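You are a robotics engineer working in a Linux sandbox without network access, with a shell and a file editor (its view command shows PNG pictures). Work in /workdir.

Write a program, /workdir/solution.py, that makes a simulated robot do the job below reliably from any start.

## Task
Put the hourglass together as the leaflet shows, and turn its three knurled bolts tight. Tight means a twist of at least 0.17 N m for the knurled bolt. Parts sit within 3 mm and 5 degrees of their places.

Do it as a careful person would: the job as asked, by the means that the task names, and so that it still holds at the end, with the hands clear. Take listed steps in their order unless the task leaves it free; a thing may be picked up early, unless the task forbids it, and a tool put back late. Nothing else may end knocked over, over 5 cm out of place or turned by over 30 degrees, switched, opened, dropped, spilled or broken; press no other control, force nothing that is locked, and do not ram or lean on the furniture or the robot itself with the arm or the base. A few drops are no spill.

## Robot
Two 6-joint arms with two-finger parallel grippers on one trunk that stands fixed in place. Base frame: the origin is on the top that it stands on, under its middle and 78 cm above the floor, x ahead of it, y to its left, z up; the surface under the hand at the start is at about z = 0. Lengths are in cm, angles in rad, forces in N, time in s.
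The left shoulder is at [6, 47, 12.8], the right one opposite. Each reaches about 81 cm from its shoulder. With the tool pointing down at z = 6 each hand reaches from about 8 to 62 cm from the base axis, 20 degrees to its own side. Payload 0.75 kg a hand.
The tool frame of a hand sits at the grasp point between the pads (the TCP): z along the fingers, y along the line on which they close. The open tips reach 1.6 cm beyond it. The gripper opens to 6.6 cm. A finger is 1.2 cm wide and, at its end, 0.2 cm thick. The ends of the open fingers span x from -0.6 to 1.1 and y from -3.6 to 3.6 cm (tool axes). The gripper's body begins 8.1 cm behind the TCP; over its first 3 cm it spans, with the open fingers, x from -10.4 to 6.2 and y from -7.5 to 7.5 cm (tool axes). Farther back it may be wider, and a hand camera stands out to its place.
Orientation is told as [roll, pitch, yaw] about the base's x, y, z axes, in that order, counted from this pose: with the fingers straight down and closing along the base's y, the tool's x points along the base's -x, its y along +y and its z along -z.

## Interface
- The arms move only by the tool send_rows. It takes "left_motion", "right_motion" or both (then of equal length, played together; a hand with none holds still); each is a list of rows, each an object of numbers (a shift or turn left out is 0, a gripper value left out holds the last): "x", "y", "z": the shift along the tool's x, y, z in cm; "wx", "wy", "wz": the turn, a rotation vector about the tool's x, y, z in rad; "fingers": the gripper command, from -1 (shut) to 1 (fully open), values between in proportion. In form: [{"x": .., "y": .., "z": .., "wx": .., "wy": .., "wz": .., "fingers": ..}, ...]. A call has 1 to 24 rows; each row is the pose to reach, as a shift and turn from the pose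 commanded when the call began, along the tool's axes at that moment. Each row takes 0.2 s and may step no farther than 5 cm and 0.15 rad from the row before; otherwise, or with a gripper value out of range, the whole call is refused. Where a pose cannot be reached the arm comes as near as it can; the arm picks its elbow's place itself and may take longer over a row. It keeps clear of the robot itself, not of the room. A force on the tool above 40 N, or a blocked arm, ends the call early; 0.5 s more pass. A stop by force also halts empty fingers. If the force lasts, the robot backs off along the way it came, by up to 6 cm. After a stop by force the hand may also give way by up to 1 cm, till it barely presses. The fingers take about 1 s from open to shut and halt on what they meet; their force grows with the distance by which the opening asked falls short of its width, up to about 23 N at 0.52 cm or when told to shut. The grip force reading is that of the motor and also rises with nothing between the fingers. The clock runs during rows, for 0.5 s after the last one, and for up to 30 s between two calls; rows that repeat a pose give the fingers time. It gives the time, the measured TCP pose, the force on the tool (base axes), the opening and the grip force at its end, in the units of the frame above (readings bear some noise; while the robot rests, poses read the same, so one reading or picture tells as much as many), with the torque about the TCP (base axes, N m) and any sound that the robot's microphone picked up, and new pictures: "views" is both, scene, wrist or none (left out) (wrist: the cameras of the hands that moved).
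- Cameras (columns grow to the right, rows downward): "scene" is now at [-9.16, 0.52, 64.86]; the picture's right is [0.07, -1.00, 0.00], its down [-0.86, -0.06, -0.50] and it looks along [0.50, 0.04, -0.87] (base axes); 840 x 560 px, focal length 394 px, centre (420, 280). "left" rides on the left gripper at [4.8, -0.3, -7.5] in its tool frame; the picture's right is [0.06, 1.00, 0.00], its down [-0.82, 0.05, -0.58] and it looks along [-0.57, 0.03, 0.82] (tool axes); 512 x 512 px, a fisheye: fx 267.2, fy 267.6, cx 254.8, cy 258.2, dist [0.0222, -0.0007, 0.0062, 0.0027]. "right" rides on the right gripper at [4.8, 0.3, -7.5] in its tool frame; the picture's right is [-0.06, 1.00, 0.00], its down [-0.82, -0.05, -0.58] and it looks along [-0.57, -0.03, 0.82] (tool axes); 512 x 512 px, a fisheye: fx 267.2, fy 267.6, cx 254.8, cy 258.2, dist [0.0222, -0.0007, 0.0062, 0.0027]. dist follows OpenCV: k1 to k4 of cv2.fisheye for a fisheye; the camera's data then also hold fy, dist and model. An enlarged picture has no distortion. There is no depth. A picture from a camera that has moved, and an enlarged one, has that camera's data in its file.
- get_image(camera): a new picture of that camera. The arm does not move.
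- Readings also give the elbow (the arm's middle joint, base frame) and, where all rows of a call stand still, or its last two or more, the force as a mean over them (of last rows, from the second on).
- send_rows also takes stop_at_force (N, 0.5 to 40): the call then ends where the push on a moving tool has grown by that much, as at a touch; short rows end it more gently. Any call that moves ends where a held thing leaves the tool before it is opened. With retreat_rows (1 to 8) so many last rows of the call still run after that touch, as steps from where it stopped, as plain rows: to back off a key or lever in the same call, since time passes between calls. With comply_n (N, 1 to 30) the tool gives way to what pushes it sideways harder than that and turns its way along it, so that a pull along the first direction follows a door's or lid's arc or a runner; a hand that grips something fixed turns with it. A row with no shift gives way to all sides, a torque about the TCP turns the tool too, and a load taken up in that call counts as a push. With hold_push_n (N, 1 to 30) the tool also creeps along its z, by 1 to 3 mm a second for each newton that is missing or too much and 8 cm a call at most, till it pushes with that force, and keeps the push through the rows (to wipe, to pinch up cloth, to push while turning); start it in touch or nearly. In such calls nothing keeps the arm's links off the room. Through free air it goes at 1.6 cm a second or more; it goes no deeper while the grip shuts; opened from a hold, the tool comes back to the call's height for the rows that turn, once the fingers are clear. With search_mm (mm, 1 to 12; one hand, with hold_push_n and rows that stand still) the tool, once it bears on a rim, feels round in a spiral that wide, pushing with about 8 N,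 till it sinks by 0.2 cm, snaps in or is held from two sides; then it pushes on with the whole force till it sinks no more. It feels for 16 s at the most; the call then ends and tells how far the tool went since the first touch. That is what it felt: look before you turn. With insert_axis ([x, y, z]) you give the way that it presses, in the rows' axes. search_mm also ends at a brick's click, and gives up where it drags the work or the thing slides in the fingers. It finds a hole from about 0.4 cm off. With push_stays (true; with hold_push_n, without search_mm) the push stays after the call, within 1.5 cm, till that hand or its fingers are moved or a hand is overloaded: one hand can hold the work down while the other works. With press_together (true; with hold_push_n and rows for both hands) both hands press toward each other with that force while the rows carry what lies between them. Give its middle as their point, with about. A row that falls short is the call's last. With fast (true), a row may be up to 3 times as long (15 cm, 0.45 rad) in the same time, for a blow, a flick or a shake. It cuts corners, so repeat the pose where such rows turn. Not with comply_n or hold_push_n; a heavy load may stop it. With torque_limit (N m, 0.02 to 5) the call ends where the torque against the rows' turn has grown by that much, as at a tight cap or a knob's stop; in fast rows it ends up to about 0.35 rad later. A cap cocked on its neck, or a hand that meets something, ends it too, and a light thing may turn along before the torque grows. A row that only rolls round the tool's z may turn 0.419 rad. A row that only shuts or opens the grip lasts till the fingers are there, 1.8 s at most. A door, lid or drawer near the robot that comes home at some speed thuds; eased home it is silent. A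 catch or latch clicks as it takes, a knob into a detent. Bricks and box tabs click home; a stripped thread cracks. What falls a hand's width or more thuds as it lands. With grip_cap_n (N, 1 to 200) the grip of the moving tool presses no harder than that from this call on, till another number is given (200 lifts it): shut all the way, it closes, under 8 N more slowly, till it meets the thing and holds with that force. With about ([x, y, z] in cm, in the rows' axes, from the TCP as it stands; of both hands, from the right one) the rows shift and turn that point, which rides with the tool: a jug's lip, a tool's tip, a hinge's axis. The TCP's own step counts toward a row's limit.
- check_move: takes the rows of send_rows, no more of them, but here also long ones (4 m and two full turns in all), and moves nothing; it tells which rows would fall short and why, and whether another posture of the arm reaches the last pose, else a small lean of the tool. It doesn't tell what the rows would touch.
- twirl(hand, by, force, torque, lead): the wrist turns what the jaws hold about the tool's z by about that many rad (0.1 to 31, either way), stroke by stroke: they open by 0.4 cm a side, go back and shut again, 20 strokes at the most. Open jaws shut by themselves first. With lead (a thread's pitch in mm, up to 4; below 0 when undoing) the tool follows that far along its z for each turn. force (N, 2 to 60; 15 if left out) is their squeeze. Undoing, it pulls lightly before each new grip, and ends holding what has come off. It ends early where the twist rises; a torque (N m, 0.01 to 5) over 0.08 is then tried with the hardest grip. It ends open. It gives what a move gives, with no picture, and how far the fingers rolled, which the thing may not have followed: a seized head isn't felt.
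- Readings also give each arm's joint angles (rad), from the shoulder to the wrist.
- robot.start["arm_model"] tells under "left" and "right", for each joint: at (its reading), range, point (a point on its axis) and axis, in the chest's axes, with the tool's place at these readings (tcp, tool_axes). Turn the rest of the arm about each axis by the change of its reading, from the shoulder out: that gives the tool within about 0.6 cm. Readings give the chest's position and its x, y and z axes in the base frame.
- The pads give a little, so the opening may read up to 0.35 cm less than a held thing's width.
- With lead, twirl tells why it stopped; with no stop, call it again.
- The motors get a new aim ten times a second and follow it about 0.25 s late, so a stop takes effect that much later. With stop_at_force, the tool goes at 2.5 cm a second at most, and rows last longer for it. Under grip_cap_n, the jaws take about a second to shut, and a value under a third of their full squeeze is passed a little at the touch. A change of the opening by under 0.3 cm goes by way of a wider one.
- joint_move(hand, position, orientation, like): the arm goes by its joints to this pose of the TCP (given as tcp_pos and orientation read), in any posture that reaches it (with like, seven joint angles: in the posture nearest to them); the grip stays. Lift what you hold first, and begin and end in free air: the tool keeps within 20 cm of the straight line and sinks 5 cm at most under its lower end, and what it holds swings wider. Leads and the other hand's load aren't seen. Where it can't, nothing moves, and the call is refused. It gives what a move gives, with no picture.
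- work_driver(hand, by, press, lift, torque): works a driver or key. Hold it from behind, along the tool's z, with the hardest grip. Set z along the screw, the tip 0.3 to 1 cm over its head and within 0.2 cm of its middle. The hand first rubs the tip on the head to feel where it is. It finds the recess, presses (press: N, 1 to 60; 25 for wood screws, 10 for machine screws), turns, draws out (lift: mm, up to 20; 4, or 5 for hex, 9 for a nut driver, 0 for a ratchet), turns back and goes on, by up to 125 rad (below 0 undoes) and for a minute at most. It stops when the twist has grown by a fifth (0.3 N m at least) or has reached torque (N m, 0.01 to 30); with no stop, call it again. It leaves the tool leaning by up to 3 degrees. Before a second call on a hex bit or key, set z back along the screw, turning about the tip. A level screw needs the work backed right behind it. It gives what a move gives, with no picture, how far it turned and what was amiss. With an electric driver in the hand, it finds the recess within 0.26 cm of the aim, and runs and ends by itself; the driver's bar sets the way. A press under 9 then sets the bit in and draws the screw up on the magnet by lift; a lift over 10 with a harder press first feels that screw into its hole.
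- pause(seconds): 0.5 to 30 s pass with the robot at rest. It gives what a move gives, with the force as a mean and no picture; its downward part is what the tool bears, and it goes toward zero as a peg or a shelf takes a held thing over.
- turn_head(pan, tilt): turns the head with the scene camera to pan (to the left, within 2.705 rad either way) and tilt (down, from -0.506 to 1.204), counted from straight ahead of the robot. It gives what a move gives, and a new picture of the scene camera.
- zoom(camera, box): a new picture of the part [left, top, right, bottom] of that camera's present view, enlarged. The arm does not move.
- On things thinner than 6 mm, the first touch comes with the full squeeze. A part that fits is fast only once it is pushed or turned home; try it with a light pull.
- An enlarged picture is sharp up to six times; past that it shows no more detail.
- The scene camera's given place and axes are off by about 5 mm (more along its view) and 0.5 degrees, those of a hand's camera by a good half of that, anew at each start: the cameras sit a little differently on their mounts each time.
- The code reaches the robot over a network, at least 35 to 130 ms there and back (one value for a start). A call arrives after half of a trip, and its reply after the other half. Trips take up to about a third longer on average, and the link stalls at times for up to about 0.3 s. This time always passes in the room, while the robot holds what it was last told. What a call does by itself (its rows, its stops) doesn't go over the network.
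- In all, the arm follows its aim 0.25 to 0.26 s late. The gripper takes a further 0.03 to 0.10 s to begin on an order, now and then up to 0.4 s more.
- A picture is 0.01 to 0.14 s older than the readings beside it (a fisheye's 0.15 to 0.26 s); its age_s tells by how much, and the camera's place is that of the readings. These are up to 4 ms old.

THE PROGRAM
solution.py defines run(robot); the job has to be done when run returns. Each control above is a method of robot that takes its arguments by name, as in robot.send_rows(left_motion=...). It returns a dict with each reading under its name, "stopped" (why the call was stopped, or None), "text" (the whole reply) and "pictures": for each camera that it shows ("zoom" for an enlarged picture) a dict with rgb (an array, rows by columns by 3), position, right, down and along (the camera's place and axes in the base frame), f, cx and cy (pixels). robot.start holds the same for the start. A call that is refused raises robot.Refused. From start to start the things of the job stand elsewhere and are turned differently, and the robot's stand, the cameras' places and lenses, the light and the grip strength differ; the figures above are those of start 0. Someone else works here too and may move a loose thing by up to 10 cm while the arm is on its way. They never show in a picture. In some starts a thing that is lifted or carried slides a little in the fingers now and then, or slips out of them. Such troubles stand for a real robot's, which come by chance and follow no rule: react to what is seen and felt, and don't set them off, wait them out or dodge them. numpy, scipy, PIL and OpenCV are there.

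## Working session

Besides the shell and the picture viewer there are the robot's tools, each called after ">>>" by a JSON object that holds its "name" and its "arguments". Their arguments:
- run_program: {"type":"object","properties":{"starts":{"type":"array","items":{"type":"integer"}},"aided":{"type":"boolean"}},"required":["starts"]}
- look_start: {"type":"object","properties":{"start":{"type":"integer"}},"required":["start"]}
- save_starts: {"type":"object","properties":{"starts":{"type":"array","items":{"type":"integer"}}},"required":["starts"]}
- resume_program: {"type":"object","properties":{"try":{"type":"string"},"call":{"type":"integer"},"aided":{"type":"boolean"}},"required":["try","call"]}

Start 0 reads:
clock: 0.0
left_tcp_pos: [31.03, 17.17, 31.51]
left_orientation: [0.007, 0.007, -0.002]
left_ft_force: [0.2, 0.0, 0.9]
left_ft_torque: [0.0, -0.04, 0.0]
left_finger_gap: 6.61
left_grasp_force: 0.0
left_joint angles: [0.873, 0.168, 0.0, 1.059, 0.002, 1.923, 0.871]
left_elbow: [13.16, 38.37, 41.24]
right_tcp_pos: [31.98, -15.29, 27.27]
right_orientation: [-0.011, 0.009, 0.002]
right_ft_force: [-0.1, 0.4, 0.4]
right_ft_torque: [-0.01, -0.02, 0.03]
right_finger_gap: 6.6
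right_grasp_force: 0.0
right_joint angles: [0.885, 0.204, 0.0, 1.155, 0.0, 1.796, 0.881]
right_elbow: [13.88, -37.71, 40.88]
chest position: [0.01, -0.01, 12.8]
chest axes: [[1.0, -0.0002, 0.0], [0.0002, 1.0, 0.0], [0.0, 0.0, 1.0]]
head pan, tilt: [0.075, 1.045]
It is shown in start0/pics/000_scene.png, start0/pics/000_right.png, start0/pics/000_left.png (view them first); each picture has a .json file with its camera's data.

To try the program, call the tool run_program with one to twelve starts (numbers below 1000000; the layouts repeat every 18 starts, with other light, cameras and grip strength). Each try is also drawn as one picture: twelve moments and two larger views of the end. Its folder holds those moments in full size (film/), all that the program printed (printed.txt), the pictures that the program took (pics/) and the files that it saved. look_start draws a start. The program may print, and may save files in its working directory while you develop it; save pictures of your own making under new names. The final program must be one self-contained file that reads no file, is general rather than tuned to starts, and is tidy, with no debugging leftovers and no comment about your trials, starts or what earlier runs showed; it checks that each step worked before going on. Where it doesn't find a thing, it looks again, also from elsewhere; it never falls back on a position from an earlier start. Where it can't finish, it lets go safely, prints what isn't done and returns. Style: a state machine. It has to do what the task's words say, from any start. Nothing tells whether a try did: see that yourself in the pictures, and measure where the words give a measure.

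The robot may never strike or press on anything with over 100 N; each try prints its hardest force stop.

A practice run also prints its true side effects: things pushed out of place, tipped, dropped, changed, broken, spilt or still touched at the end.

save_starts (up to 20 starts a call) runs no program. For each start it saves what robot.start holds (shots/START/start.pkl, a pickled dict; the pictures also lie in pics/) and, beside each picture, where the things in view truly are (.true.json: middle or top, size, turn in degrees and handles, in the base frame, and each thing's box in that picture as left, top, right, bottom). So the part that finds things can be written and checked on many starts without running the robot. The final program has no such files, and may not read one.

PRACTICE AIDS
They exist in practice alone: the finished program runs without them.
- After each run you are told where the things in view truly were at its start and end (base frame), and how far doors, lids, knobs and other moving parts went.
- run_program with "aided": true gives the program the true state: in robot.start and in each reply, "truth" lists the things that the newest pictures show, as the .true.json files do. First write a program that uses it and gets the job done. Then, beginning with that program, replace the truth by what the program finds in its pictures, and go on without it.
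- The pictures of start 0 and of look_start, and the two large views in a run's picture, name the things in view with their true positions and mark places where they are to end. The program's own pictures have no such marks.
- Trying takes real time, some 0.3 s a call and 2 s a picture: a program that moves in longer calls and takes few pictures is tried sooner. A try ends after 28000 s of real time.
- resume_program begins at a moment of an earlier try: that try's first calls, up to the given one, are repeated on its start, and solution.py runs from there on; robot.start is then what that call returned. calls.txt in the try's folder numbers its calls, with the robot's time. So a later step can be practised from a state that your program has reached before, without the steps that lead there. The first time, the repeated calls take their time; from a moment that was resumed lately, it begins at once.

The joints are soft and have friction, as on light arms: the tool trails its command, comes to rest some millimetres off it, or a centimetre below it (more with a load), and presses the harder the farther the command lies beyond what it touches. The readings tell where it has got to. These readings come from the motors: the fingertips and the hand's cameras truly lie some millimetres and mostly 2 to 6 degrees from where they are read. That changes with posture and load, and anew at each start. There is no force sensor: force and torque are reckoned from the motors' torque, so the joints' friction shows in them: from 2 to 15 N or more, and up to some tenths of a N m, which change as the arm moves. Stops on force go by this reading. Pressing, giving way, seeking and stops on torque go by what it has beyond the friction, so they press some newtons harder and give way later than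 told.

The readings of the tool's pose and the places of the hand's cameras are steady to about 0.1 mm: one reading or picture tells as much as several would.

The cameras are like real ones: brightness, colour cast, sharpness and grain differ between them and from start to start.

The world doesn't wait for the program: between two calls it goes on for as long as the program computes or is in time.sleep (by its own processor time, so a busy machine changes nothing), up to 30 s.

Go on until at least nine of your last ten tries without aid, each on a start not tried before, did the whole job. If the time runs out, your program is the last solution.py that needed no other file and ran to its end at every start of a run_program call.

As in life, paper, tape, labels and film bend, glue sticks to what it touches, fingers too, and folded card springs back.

```bash
cd /workdir; ls -laR . | head -50; cat start0/pics/*.json; nproc; free -g; python3 -V
```

```text
.:
total 16
drwxr-xr-x  4 agent agent 4096 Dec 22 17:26 .
drwxr-xr-x 22 root  root  4096 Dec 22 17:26 ..
drwxr-xr-x  2 agent agent 4096 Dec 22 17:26 pics
drwxr-xr-x  3 agent agent 4096 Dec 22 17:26 start0

./pics:
total 8
drwxr-xr-x 2 agent agent 4096 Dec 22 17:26 .
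drwxr-xr-x 4 agent agent 4096 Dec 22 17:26 ..

./start0:
total 12
drwxr-xr-x 3 agent agent 4096 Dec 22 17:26 .
drwxr-xr-x 4 agent agent 4096 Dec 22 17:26 ..
drwxr-xr-x 2 agent agent 4096 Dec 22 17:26 pics

./start0/pics:
total 1308
drwxr-xr-x 2 agent agent   4096 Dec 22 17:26 .
drwxr-xr-x 3 agent agent   4096 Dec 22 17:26 ..
-rw-r--r-- 1 agent agent    268 Jan  1  1970 000_left.json
-rw-r--r-- 1 agent agent 325779 Jan  1  1970 000_left.png
-rw-r--r-- 1 agent agent    273 Jan  1  1970 000_right.json
-rw-r--r-- 1 agent agent 342552 Jan  1  1970 000_right.png
-rw-r--r-- 1 agent agent    194 Jan  1  1970 000_scene.json
-rw-r--r-- 1 agent agent 645436 Jan  1  1970 000_scene.png
{"position": [26.37, 17.0, 39.02], "right": [-0.0582, 0.9983, 0.0077], "down": [0.8209, 0.0435, 0.5693], "along": [0.568, 0.0394, -0.822], "f": 267.2, "cx": 254.8, "cy": 258.2, "fy": 267.6, "dist": [0.0222, -0.0007, 0.0062, 0.0027], "model": "fisheye", "age_s": 0.249}{"position": [27.24, -14.96, 34.91], "right": [0.0575, 0.9983, -0.0104], "down": [0.8218, -0.0414, 0.5683], "along": [0.5669, -0.0413, -0.8228], "f": 267.2, "cx": 254.8, "cy": 258.2, "fy": 267.6, "dist": [0.0222, -0.0007, 0.0062, 0.0027], "model": "fisheye", "age_s": 0.18}{"position": [-9.16, 0.52, 64.86], "right": [0.0744, -0.9972, 0.0], "down": [-0.8627, -0.0644, -0.5016], "along": [0.5002, 0.0373, -0.8651], "f": 393.9, "cx": 420.0, "cy": 280.0, "age_s": 0.041}2
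               total        used        free      shared  buff/cache   available
Mem:               3           0           3           0           0           3
Swap:              0           0           0
Python 3.13.15
```

View /workdir/start0/pics/000_scene.png

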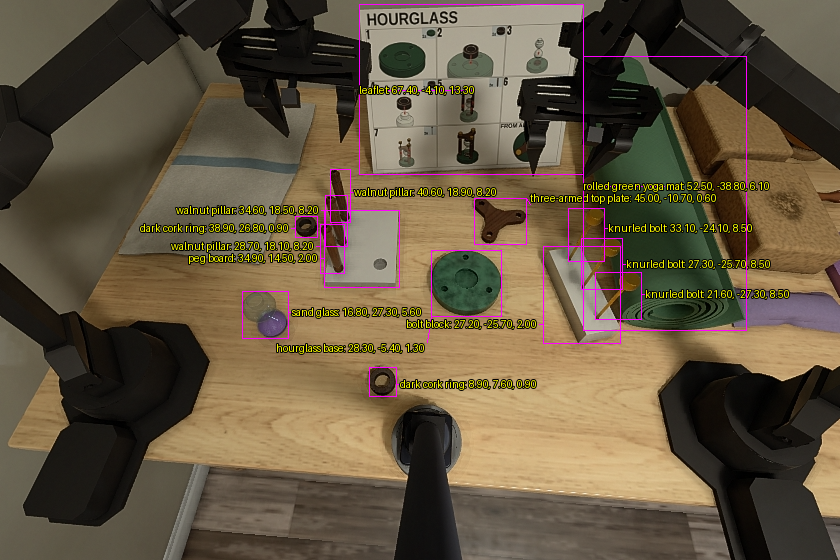

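View /workdir/start0/pics/000_right.png

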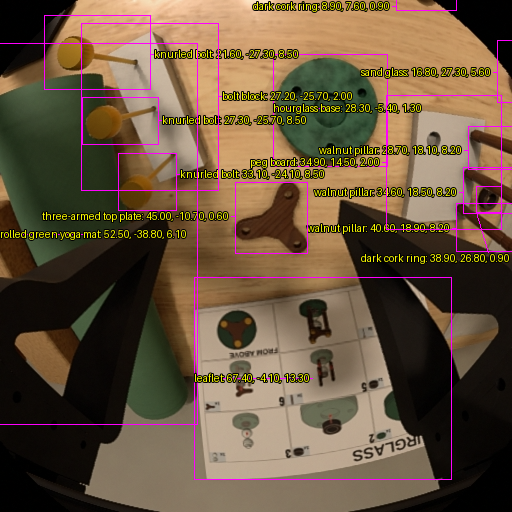

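View /workdir/start0/pics/000_left.png

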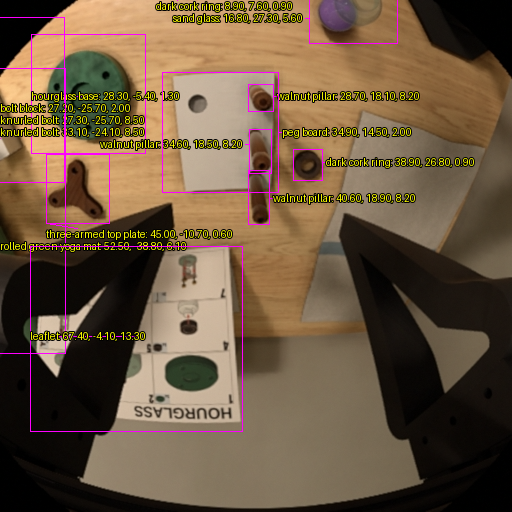

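>>> {"name": "save_starts", "arguments": {"starts": [0,1,2,3,4,5,6,7,8,9,10,11,12,13,14,15,16,17]}}

```text
shots/0: start.pkl, pics/000_scene.true.json, pics/000_right.true.json, pics/000_left.true.json
shots/1: start.pkl, pics/000_scene.true.json, pics/000_right.true.json, pics/000_left.true.json
shots/2: start.pkl, pics/000_scene.true.json, pics/000_right.true.json, pics/000_left.true.json
shots/3: start.pkl, pics/000_scene.true.json, pics/000_right.true.json, pics/000_left.true.json
shots/4: start.pkl, pics/000_scene.true.json, pics/000_right.true.json, pics/000_left.true.json
shots/5: start.pkl, pics/000_scene.true.json, pics/000_right.true.json, pics/000_left.true.json
shots/6: start.pkl, pics/000_scene.true.json, pics/000_right.true.json, pics/000_left.true.json
shots/7: start.pkl, pics/000_scene.true.json, pics/000_right.true.json, pics/000_left.true.json
shots/8: start.pkl, pics/000_scene.true.json, pics/000_right.true.json, pics/000_left.true.json
shots/9: start.pkl, pics/000_scene.true.json, pics/000_right.true.json, pics/000_left.true.json
shots/10: start.pkl, pics/000_scene.true.json, pics/000_right.true.json, pics/000_left.true.json
shots/11: start.pkl, pics/000_scene.true.json, pics/000_right.true.json, pics/000_left.true.json
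shots/12: start.pkl, pics/000_scene.true.json, pics/000_right.true.json, pics/000_left.true.json
shots/13: start.pkl, pics/000_scene.true.json, pics/000_right.true.json, pics/000_left.true.json
shots/14: start.pkl, pics/000_scene.true.json, pics/000_right.true.json, pics/000_left.true.json
shots/15: start.pkl, pics/000_scene.true.json, pics/000_right.true.json, pics/000_left.true.json
shots/16: start.pkl, pics/000_scene.true.json, pics/000_right.true.json, pics/000_left.true.json
shots/17: start.pkl, pics/000_scene.true.json, pics/000_right.true.json, pics/000_left.true.json
```

```bash
cd /workdir; cat > solution.py <<'E'
import numpy as np, pickle
from PIL import Image
def run(robot):
    s=robot.start
    print({k:(v if k!='pictures' else None) for k,v in s.items()})
    print(dir(robot))
    r=robot.zoom(camera='scene',box=[350,0,600,180])
    print(r['text'])
    print({k:v for k,v in r['pictures']['zoom'].items() if k!='rgb'}, r['pictures']['zoom']['rgb'].shape)
    r=robot.send_rows(right_motion=[{'y':-4*i,'z':0} for i in range(1,5)],left_motion=[{'y':3*i} for i in range(1,5)])
    print(r)
    r=robot.turn_head(pan=0,tilt=0.7)
    r=robot.zoom(camera='scene',box=[330,100,590,330])
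    r=robot.turn_head(pan=0,tilt=1.045)
    for b in ([340,0,480,100],[460,0,600,100],[340,80,480,180],[460,80,600,180],[220,150,430,350],[400,180,660,360]):
        r=robot.zoom(camera='scene',box=b)
E
```

```text
(no output)
```

>>> {"name": "run_program", "arguments": {"starts": [0], "aided": true}}

```text
start 0: the program ran to its end; ended at 5 s after 11 calls; force stops 0; side effects: none; picture: runs/002_start0/film.png
truly, at the start (base frame, cm): hourglass base middle [28.3, -5.4, 1.3], turned -87.0 degrees; dark cork ring middle [8.9, 7.6, 0.9], turned -57.0 degrees; dark cork ring middle [38.9, 26.8, 0.9], turned -47.0 degrees; sand glass middle [16.8, 27.3, 5.6], turned -3.0 degrees; walnut pillar middle [28.7, 18.1, 8.2], turned -86.0 degrees; walnut pillar middle [34.6, 18.5, 8.2], turned -86.0 degrees; walnut pillar middle [40.6, 18.9, 8.2], turned -86.0 degrees; three-armed top plate middle [45.0, -10.7, 0.6], turned -49.0 degrees; knurled bolt middle [21.6, -27.3, 8.5], turned -74.0 degrees; knurled bolt middle [27.3, -25.7, 8.5], turned -74.0 degrees; knurled bolt middle [33.1, -24.1, 8.5], turned -74.0 degrees; bolt block middle [27.2, -25.7, 2.0], turned -74.0 degrees; peg board middle [34.9, 14.5, 2.0], turned -86.0 degrees; rolled green yoga mat middle [52.5, -38.8, 6.1], its own corners [[83.0, -35.7, 5.6], [22.0, -35.7, 5.5], [22.0, -50.2, 6.1], [83.0, -50.2, 6.2]], 11% lying open; leaflet middle [67.4, -4.1, 13.3], turned -82.0 degrees
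truly, at the end (base frame, cm): hourglass base middle [28.3, -5.4, 1.3], turned -87.0 degrees; dark cork ring middle [8.9, 7.6, 0.9], turned -57.0 degrees; dark cork ring middle [38.9, 26.8, 0.9], turned -47.0 degrees; sand glass middle [16.8, 27.3, 5.6], turned -3.0 degrees; walnut pillar middle [28.7, 18.1, 8.2], turned -86.0 degrees; walnut pillar middle [34.6, 18.5, 8.2], turned -86.0 degrees; walnut pillar middle [40.6, 18.9, 8.2], turned -86.0 degrees; three-armed top plate middle [45.0, -10.7, 0.6], turned -49.0 degrees; knurled bolt middle [21.6, -27.3, 8.5], turned -74.0 degrees; knurled bolt middle [27.3, -25.7, 8.5], turned -74.0 degrees; knurled bolt middle [33.1, -24.1, 8.5], turned -74.0 degrees; bolt block middle [27.2, -25.7, 2.0], turned -74.0 degrees; rolled green yoga mat middle [52.5, -38.8, 6.1], its own corners [[83.0, -35.7, 5.6], [22.0, -35.7, 5.5], [22.0, -50.2, 6.1], [83.0, -50.2, 6.2]], 11% lying open; peg board middle [34.9, 14.5, 2.0], turned -86.0 degrees; flaxseed eye pillow middle [27.6, -62.5, 1.2]; hand towel middle [54.1, 47.0, 0.3], its own corners [[29.7, 61.5, 0.4], [29.5, 33.8, 0.4], [77.7, 33.1, 0.4], [77.9, 60.7, 0.3]], 100% lying open
, 1.045], 'truth': [{'name': 'hourglass base', 'centre': [28.3, -5.4, 1.3], 'size': [12.8, 12.8, 2.5], 'yaw': -87.0, 'tilt': 0, 'foot_top_z': [0.0, 2.5]}, {'name': 'dark cork ring', 'centre': [8.9, 7.6, 0.9], 'size': [4.2, 4.2, 1.7], 'yaw': -57.0, 'tilt': 0, 'foot_top_z': [0.0, 1.7]}, {'name': 'dark cork ring', 'centre': [38.9, 26.8, 0.9], 'size': [4.2, 4.2, 1.7], 'yaw': -47.0, 'tilt': 0, 'foot_top_z': [0.0, 1.7]}, {'name': 'sand glass', 'centre': [16.8, 27.3, 5.6], 'size': [5.0, 5.0, 11.2], 'yaw': -3.0, 'tilt': 0, 'foot_top_z': [0.0, 11.2]}, {'name': 'walnut pillar', 'centre': [28.7, 18.1, 8.2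], 'size': [1.8, 1.8, 13.1], 'yaw': -86.0, 'tilt': 0, 'foot_top_z': [1.6, 14.7]}, {'name': 'walnut pillar', 'centre': [34.6, 18.5, 8.2], 'size': [1.8, 1.8, 13.1], 'yaw': -86.0, 'tilt': 0, 'foot_top_z': [1.6, 14.7]}, {'name': 'walnut pillar', 'centre': [40.6, 18.9, 8.2], 'size': [1.8, 1.8, 13.1], 'yaw': -86.0, 'tilt': 0, 'foot_top_z': [1.6, 14.7]}, {'name': 'three-armed top plate', 'centre': [45.0, -10.7, 0.6], 'size': [11.1, 10.0, 1.2], 'yaw': -49.0, 'tilt': 0, 'foot_top_z': [0.0, 1.2]}, {'name': 'knurled bolt', 'centre': [21.6, -27.3, 8.5], 'size': [2.5, 2.5, 15.8], 'yaw': -74.0, 'tilt': 1, 'foot_top_z': [0.6, 16.5]}, {'name': 'knurled bolt', 'centre': [27.3, -25.7, 8.5], 'size': [2.5, 2.5, 15.8], 'yaw': -74.0, 'tilt': 1, 'foot_top_z': [0.6, 16.5]}, {'name': 'knurled bolt', 'centre': [33.1, -24.1, 8.5], 'size': [2.5, 2.5, 15.8], 'yaw': -74.0, 'tilt': 1, 'foot_top_z': [0.6, 16.5]}, {'name': 'bolt block', 'centre': [27.2, -25.7, 2.0], 'size': [6.0, 17.0, 4.0], 'yaw': -74.0, 'tilt': 0, 'foot_top_z': [0.0, 4.0]}, {'name': 'rolled green yoga mat', 'centre': [52.5, -38.8, 6.1], 'corners': [[83.0, -50.2, 6.2], [83.0, -31.4, 5.9], [22.0, -31.4, 6.0], [22.0, -50.2, 6.1]], 'top_z': 12.9, 'own_corners': [[83.0, -35.7, 5.6], [22.0, -35.7, 5.5], [22.0, -50.2, 6.1], [83.0, -50.2, 6.2]], 'lies_open': 0.11}, {'name': 'peg board', 'centre': [34.9, 14.5, 2.0], 'size': [13.0, 17.0, 4.0], 'yaw': -86.0, 'tilt': 0, 'foot_top_z': [0.0, 4.0]}, {'name': 'flaxseed eye pillow', 'centre': [27.6, -62.5, 1.2], 'corners': [[31.8, -72.3, 0.1], [31.5, -52.7, 0.2], [23.2, -52.8, 0.5], [23.5, -72.3, 0.4]], 'top_z': 3.0}, {'name': 'hand towel', 'centre': [54.1, 47.0, 0.3], 'corners': [[77.7, 33.1, 0.4], [77.9, 60.7, 0.3], [29.7, 61.5, 0.4], [29.5, 33.8, 0.4]], 'top_z': 0.5, 'own_corners': [[29.7, 61.5, 0.4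], [29.5, 33.8, 0.4], [77.7, 33.1, 0.4], [77.9, 60.7, 0.3]], 'lies_open': 1.0}], 'pictures': {}}
```

```bash
cd /workdir; ls -R runs/002_start0; cat runs/002_start0/printed.txt | cut -c1-3500; cat runs/002_start0/calls.txt; cat shots/0/pics/000_scene.true.json; ls shots/0 shots/0/pics
```

```text
runs/002_start0:
calls.txt
film
film.png
pics
printed.txt
solution.py

runs/002_start0/film:
00_0s.png
01_0s.png
02_3s.png
03_3s.png
04_3s.png
05_3s.png
06_4s.png
07_4s.png
08_4s.png
09_4s.png
10_5s.png
11_5s.png

runs/002_start0/pics:
000_left.json
000_left.png
000_right.json
000_right.png
000_scene.json
000_scene.png
001_zoom.json
001_zoom.png
003_scene.json
003_scene.png
004_zoom.json
004_zoom.png
005_scene.json
005_scene.png
006_zoom.json
006_zoom.png
007_zoom.json
007_zoom.png
008_zoom.json
008_zoom.png
009_zoom.json
009_zoom.png
010_zoom.json
010_zoom.png
011_zoom.json
011_zoom.png
{'stopped': None, 'text': 'clock: 0.0\nleft_tcp_pos: [31.03, 17.17, 31.51]\nleft_orientation: [0.007, 0.007, -0.002]\nleft_ft_force: [0.2, 0.0, 0.9]\nleft_ft_torque: [0.0, -0.04, 0.0]\nleft_finger_gap: 6.61\nleft_grasp_force: 0.0\nleft_joint angles: [0.873, 0.168, 0.0, 1.059, 0.002, 1.923, 0.871]\nleft_elbow: [13.16, 38.37, 41.24]\nright_tcp_pos: [31.98, -15.29, 27.27]\nright_orientation: [-0.011, 0.009, 0.002]\nright_ft_force: [-0.1, 0.4, 0.4]\nright_ft_torque: [-0.01, -0.02, 0.03]\nright_finger_gap: 6.6\nright_grasp_force: 0.0\nright_joint angles: [0.885, 0.204, 0.0, 1.155, 0.0, 1.796, 0.881]\nright_elbow: [13.88, -37.71, 40.88]\nchest position: [0.01, -0.01, 12.8]\nchest axes: [[1.0, -0.0002, 0.0], [0.0002, 1.0, 0.0], [0.0, 0.0, 1.0]]\nhead pan, tilt: [0.075, 1.045]', 'clock': 0.0, 'left_tcp_pos': [31.03, 17.17, 31.51], 'left_orientation': [0.007, 0.007, -0.002], 'left_ft_force': [0.2, 0.0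, 0.9], 'left_ft_torque': [0.0, -0.04, 0.0], 'left_finger_gap': 6.61, 'left_grasp_force': 0.0, 'left_joint angles': [0.873, 0.168, 0.0, 1.059, 0.002, 1.923, 0.871], 'left_elbow': [13.16, 38.37, 41.24], 'right_tcp_pos': [31.98, -15.29, 27.27], 'right_orientation': [-0.011, 0.009, 0.002], 'right_ft_force': [-0.1, 0.4, 0.4], 'right_ft_torque': [-0.01, -0.02, 0.03], 'right_finger_gap': 6.6, 'right_grasp_force': 0.0, 'right_joint angles': [0.885, 0.204, 0.0, 1.155, 0.0, 1.796, 0.881], 'right_elbow': [13.88, -37.71, 40.88], 'chest position': [0.01, -0.01, 12.8], 'chest axes': [[1.0, -0.0002, 0.0], [0.0002, 1.0, 0.0], [0.0, 0.0, 1.0]], 'head pan, tilt': [0.075, 1.045], 'truth': [{'name': 'hourglass base', 'centre': [28.3, -5.4, 1.3], 'size': [12.8, 12.8, 2.5], 'yaw': -87.0, 'tilt': 0, 'foot_top_z': [0.0, 2.5]}, {'name': 'dark cork ring', 'centre': [8.9, 7.6, 0.9], 'size': [4.2, 4.2, 1.7], 'yaw': -57.0, 'tilt': 0, 'foot_top_z': [0.0, 1.7]}, {'name': 'dark cork ring', 'centre': [38.9, 26.8, 0.9], 'size': [4.2, 4.2, 1.7], 'yaw': -47.0, 'tilt': 0, 'foot_top_z': [0.0, 1.7]}, {'name': 'sand glass', 'centre': [16.8, 27.3, 5.6], 'size': [5.0, 5.0, 11.2], 'yaw': -3.0, 'tilt': 0, 'foot_top_z': [0.0, 11.2]}, {'name': 'walnut pillar', 'centre': [28.7, 18.1, 8.2], 'size': [1.8, 1.8, 13.1], 'yaw': -86.0, 'tilt': 0, 'foot_top_z': [1.6, 14.7]}, {'name': 'walnut pillar', 'centre': [34.6, 18.5, 8.2], 'size': [1.8, 1.8, 13.1], 'yaw': -86.0, 'tilt': 0, 'foot_top_z': [1.6, 14.7]}, {'name': 'walnut pillar', 'centre': [40.6, 18.9, 8.2], 'size': [1.8, 1.8, 13.1], 'yaw': -86.0, 'tilt': 0, 'foot_top_z': [1.6, 14.7]}, {'name': 'three-armed top plate', 'centre': [45.0, -10.7, 0.6], 'size': [11.1, 10.0, 1.2], 'yaw': -49.0, 'tilt': 0, 'foot_top_z': [0.0, 1.2]}, {'name': 'knurled bolt', 'centre': [21.6, -27.3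, 8.5], 'size': [2.5, 2.5, 15.8], 'yaw': -74.0, 'tilt': 1, 'foot_top_z': [0.6, 16.5]}, {'name': 'knurled bolt', 'centre': [27.3, -25.7, 8.5], 'size': [2.5, 2.5, 15.8], 'yaw': -74.0, 'tilt': 1, 'foot_top_z': [0.6, 16.5]}, {'name': 'knurled bolt', 'centre': [33.1, -24.1, 8.5], 'size': [2.5, 2.5, 15.8], 'yaw': -74.0, 'tilt': 1, 'foot_top_z': [0.6, 16.5]}, {'name': 'bolt block', 'centre': [27.2, -25.7, 2.0], 'size': [6.0, 17.0, 4.0], 'yaw': -74.0, 'tilt': 0, 'foot_top_z': [0.0, 4.0]}, {'name': 'peg board', 'centre': [34.9, 14.5, 2.0], 'size': [13.0, 17.0, 4.0], 'yaw': -86.0, 'tilt': 0, 'foot_top_z': [0.0, 4.0]}, {'name': 'rolled green yoga mat', 'centre': [52.5, -38.8, 6.1], 'corners': [[83.0, -50.2, 6.2], [83.0, -31.4, 5.9], [22.0, -31.4, 6.0], [22.0, -50.2, 6.1]], 'top_z': 12.9, 'own_
['Refused', '__class__', '__delattr__', '__dict__', '__dir__', '__doc__', '__eq__', '__firstlineno__', '__format__', '__ge__', '__getattr__', '__getattribute__', '__getstate__', '__gt__', '__hash__', '__init__', '__init_subclass__', '__le__', '__lt__', '__module__', '__ne__', '__new__', '__reduce__', '__reduce_ex__', '__repr__', '__setattr__', '__sizeof__', '__static_attributes__', '__str__', '__subclasshook__', '__weakref__', '_answer', '_n', 'start']
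3.11 times; it has an f, cx and cy of its own
{'position': array([-9.16,  0.52, 64.86]), 'right': array([ 0.0746, -0.9972,  0.    ]), 'down': array([-0.8627, -0.0646, -0.5016]), 'along': array([ 0.5002,  0.0374, -0.8651]), 'f': 1225.5, 'cx': 248.9, 'cy': 871.1, 'age_s': 0.04} (560, 840, 3)
{'stopped': None, 'text': "clock: 1.5\nleft_tcp_pos: [31.24, 28.71, 31.27]\nleft_orientation: [0.01, 0.023, -0.002]\nleft_ft_force: [3.4, -2.4, 2.3]\nleft_ft_torque: [0.08, 0.06, 0.01]\nleft_finger_gap: 6.61\nleft_grasp_force: 0.1\nleft_joint angles: [0.625, -0.106, 0.0, 1.408, 0.005, 1.864, 0.623]\nleft_elbow: [7.99, 45.51, 43.23]\nright_tcp_pos: [32.22, -31.14, 27.45]\nright_orientation: [-0.01, 0.017, 0.002]\nright_ft_force: [2.6, 1.3, 2.0]\nright_ft_torque: [0.0, 0.02, -0.05]\nright_finger_gap: 6.6\nright_grasp_force: 0.1\nright_joint angles: [0.545, -0.152, 0.0, 1.588, 0.0, 1.726, 0.541]\nright_elbow: [7.01, -46.08, 43.43]\nleft joints allow a turn about the tool's z of: [3.665, -2.443]\nright joints allow a turn about the tool's z of: [2.443, -3.491]\nchest position: [0.01, -0.01, 12.8]\nchest axes: [[1.0, 0.0, 0.0], [0.0, 1.0, 0.0], [0.0, 0.0, 1.0]]\nhead pan, tilt: [0.075, 1.045]", 'clock': 1.5, 'left_tcp_pos': [31.24, 28.71, 31.27], 'left_orientation': [0.01, 0.023, -0.002], 'left_ft_force': [3.4, -2.4, 2.3], 'left_ft_torque': [0.08, 0.06, 0.01], 'left_finger_gap': 6.61, 'left_grasp_force': 0.1, 'left_joint angles': [0.625, -0.106, 0.0, 1.408, 0.005, 1.864, 0.623], 'left_elbow': [7.99, 45.51, 43.23], 'right_tcp_pos': [32.22, -31.14, 27.45], 'right_orientation': [-0.01, 0.017, 0.002], 'right_ft_force': [2.6, 1.3, 2.0], 'right_ft_torque': [0.0, 0.02, -0.05], 'right_finger_gap': 6.6, 'right_grasp_force': 0.1, 'right_joint angles': [0.545, -0.152, 0.0, 1.588, 0.0, 1.726, 0.541], 'right_elbow':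 [7.01, -46.08, 43.43], "left joints allow a turn about the tool's z of": [3.665, -2.443], "right joints allow a turn about the tool's z of": [2.443, -3.491], 'chest position': [0.01, -0.01, 12.8], 'chest axes': [[1.0, 0.0, 0.0], [0.0, 1.0, 0.0], [0.0, 0.0, 1.0]], 'head pan, tilt': [0.075, 1.045], 'truth': [{'name': 'hourglass base', 'centre': [28.3, -5.4, 1.3], 'size': [12.8, 12.8, 2.5], 'yaw': -87.0, 'tilt': 0, 'foot_top_z': [0.0, 2.5]}, {'name': 'dark cork ring', 'centre': [8.9, 7.6, 0.9], 'size': [4.2, 4.2, 1.7], 'yaw': -57.0, 'tilt': 0, 'foot_top_z': [0.0, 1.7]}, {'name': 'dark cork ring', 'centre': [38.9, 26.8, 0.9], 'size': [4.2, 4.2, 1.7], 'yaw': -47.0, 'tilt': 0, 'foot_top_z': [0.0, 1.7]}, {'name': 'sand glass', 'centre': [16.8, 27.3, 5.6], 'size': [5.0, 5.0, 11.2], 'yaw': -3.0, 'tilt': 0, 'foot_top_z': [0.0, 11.2]}, {'name': 'walnut pillar', 'centre': [28.7, 18.1, 8.2], 'size': [1.8, 1.8, 13.1], 'yaw': -86.0, 'tilt': 0, 'foot_top_z': [1.6, 14.7]}, {'name': 'walnut pillar', 'centre': [34.6, 18.5, 8.2], 'size': [1.8, 1.8, 13.1], 'yaw': -86.0, 'tilt': 0, 'foot_top_z': [1.6, 14.7]}, {'name': 'walnut pillar', 'centre': [40.6, 18.9, 8.2], 'size': [1.8, 1.8, 13.1], 'yaw': -86.0, 'tilt': 0, 'foot_top_z': [1.6, 14.7]}, {'name': 'three-armed top plate', 'centre': [45.0, -10.7, 0.6], 'size': [11.1, 10.0, 1.2], 'yaw': -49.0, 'tilt': 0, 'foot_top_z': [0.0, 1.2]}, {'name': 'knurled bolt', 'centre': [21.6, -27.3, 8.5], 'size': [2.5, 2.5, 15.8], 'yaw': -74.0, 'tilt': 1, 'foot_top_z': [0.6, 16.5]}, {'name': 'knurled bolt', 'centre': [27.3, -25.7, 8.5], 'size': [2.5, 2.5, 15.8], 'yaw': -74.0, 'tilt': 1, 'foot_top_z': [0.6, 16.5]}, {'name': 'knurled bolt', 'centre': [33.1, -24.1, 8.5], 'size': [2.5, 2.5, 15.8], 'yaw': -74.0, 'tilt': 1, 'foot_top_z': [0.6, 16.5]}, {'name': 'bolt block',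 'centre': [27.2, -25.7, 2.0], 'size': [6.0, 17.0, 4.0], 'yaw': -74.0, 'tilt': 0, 'foot_top_z': [0.0, 4.0]}, {'name': 'rolled green yoga mat', 'centre': [52.5, -38.8, 6.1
1 0.1 s zoom
2 1.5 s send_rows
3 2.8 s turn_head
4 2.9 s zoom
5 4.2 s turn_head
6 4.4 s zoom
7 4.5 s zoom
8 4.6 s zoom
9 4.7 s zoom
10 4.8 s zoom
11 4.9 s zoom
{"time_s": 0.0, "things": [{"name": "hourglass base", "centre": [28.3, -5.4, 1.3], "size": [12.8, 12.8, 2.5], "yaw": -87.0, "tilt": 0, "foot_top_z": [0.0, 2.5], "box": [431, 250, 501, 316]}, {"name": "dark cork ring", "centre": [8.9, 7.6, 0.9], "size": [4.2, 4.2, 1.7], "yaw": -57.0, "tilt": 0, "foot_top_z": [0.0, 1.7], "box": [369, 367, 396, 396]}, {"name": "dark cork ring", "centre": [38.9, 26.8, 0.9], "size": [4.2, 4.2, 1.7], "yaw": -47.0, "tilt": 0, "foot_top_z": [0.0, 1.7], "box": [295, 216, 317, 237]}, {"name": "sand glass", "centre": [16.8, 27.3, 5.6], "size": [5.0, 5.0, 11.2], "yaw": -3.0, "tilt": 0, "foot_top_z": [0.0, 11.2], "box": [242, 291, 288, 338]}, {"name": "walnut pillar", "centre": [28.7, 18.1, 8.2], "size": [1.8, 1.8, 13.1], "yaw": -86.0, "tilt": 0, "foot_top_z": [1.6, 14.7], "box": [320, 224, 344, 273]}, {"name": "walnut pillar", "centre": [34.6, 18.5, 8.2], "size": [1.8, 1.8, 13.1], "yaw": -86.0, "tilt": 0, "foot_top_z": [1.6, 14.7], "box": [325, 195, 347, 246]}, {"name": "walnut pillar", "centre": [40.6, 18.9, 8.2], "size": [1.8, 1.8, 13.1], "yaw": -86.0, "tilt": 0, "foot_top_z": [1.6, 14.7], "box": [330, 169, 350, 222]}, {"name": "three-armed top plate", "centre": [45.0, -10.7, 0.6], "size": [11.1, 10.0, 1.2], "yaw": -49.0, "tilt": 0, "foot_top_z": [0.0, 1.2], "box": [474, 198, 526, 244]}, {"name": "knurled bolt", "centre": [21.6, -27.3, 8.5], "size": [2.5, 2.5, 15.8], "yaw": -74.0, "tilt": 1, "foot_top_z": [0.6, 16.5], "box":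 [595, 272, 641, 319]}, {"name": "knurled bolt", "centre": [27.3, -25.7, 8.5], "size": [2.5, 2.5, 15.8], "yaw": -74.0, "tilt": 1, "foot_top_z": [0.6, 16.5], "box": [581, 238, 622, 289]}, {"name": "knurled bolt", "centre": [33.1, -24.1, 8.5], "size": [2.5, 2.5, 15.8], "yaw": -74.0, "tilt": 1, "foot_top_z": [0.6, 16.5], "box": [568, 208, 604, 261]}, {"name": "bolt block", "centre": [27.2, -25.7, 2.0], "size": [6.0, 17.0, 4.0], "yaw": -74.0, "tilt": 0, "foot_top_z": [0.0, 4.0], "box": [543, 246, 620, 343]}, {"name": "peg board", "centre": [34.9, 14.5, 2.0], "size": [13.0, 17.0, 4.0], "yaw": -86.0, "tilt": 0, "foot_top_z": [0.0, 4.0], "box": [324, 210, 399, 287]}, {"name": "rolled green yoga mat", "centre": [52.5, -38.8, 6.1], "corners": [[83.0, -50.2, 6.2], [83.0, -31.4, 5.9], [22.0, -31.4, 6.0], [22.0, -50.2, 6.1]], "top_z": 12.9, "own_corners": [[83.0, -35.7, 5.6], [22.0, -35.7, 5.5], [22.0, -50.2, 6.1], [83.0, -50.2, 6.2]], "lies_open": 0.11, "box": [583, 56, 746, 330]}, {"name": "leaflet", "centre": [67.4, -4.1, 13.3], "size": [42.0, 19.3, 26.5], "yaw": -82.0, "tilt": 0, "foot_top_z": [0.0, 26.5], "box": [359, 4, 583, 174]}]}shots/0:
pics
start.pkl

shots/0/pics:
000_left.json
000_left.png
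000_left.true.json
000_right.json
000_right.png
000_right.true.json
000_scene.json
000_scene.png
000_scene.true.json
```

View /workdir/runs/002_start0/film.png

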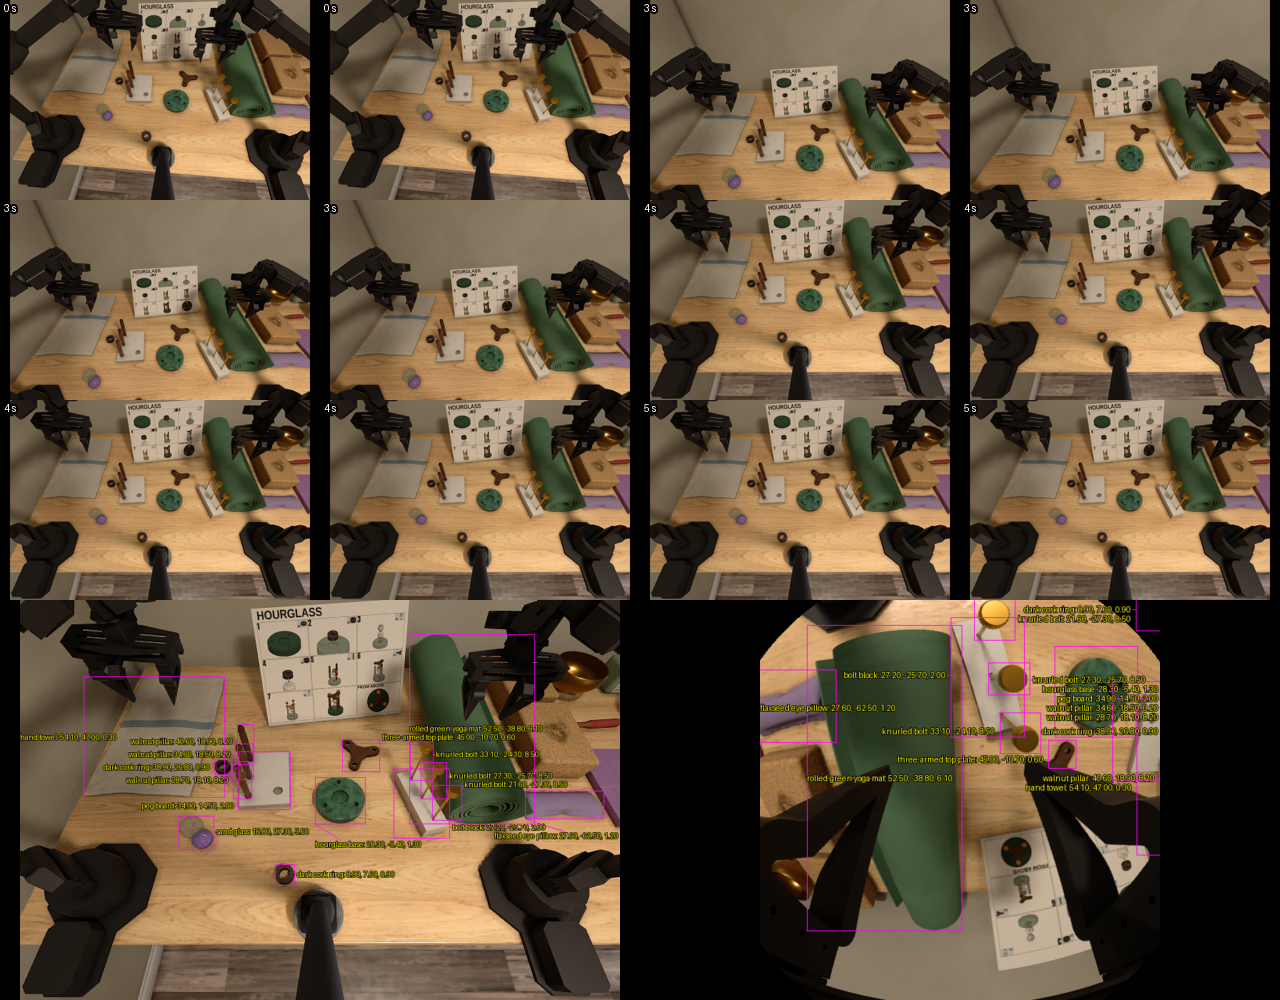

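```bash
cd /workdir; python3 -c "
from PIL import Image
ims=[Image.open(f'runs/002_start0/pics/{i:03d}_zoom.png') for i in (6,7,8,9)]
W=Image.new('RGB',(1680,1120))
for k,i in enumerate(ims): W.paste(i,((k%2)*840,(k//2)*560))
W.save('/tmp/a.png')"
```

```text
(no output)
```

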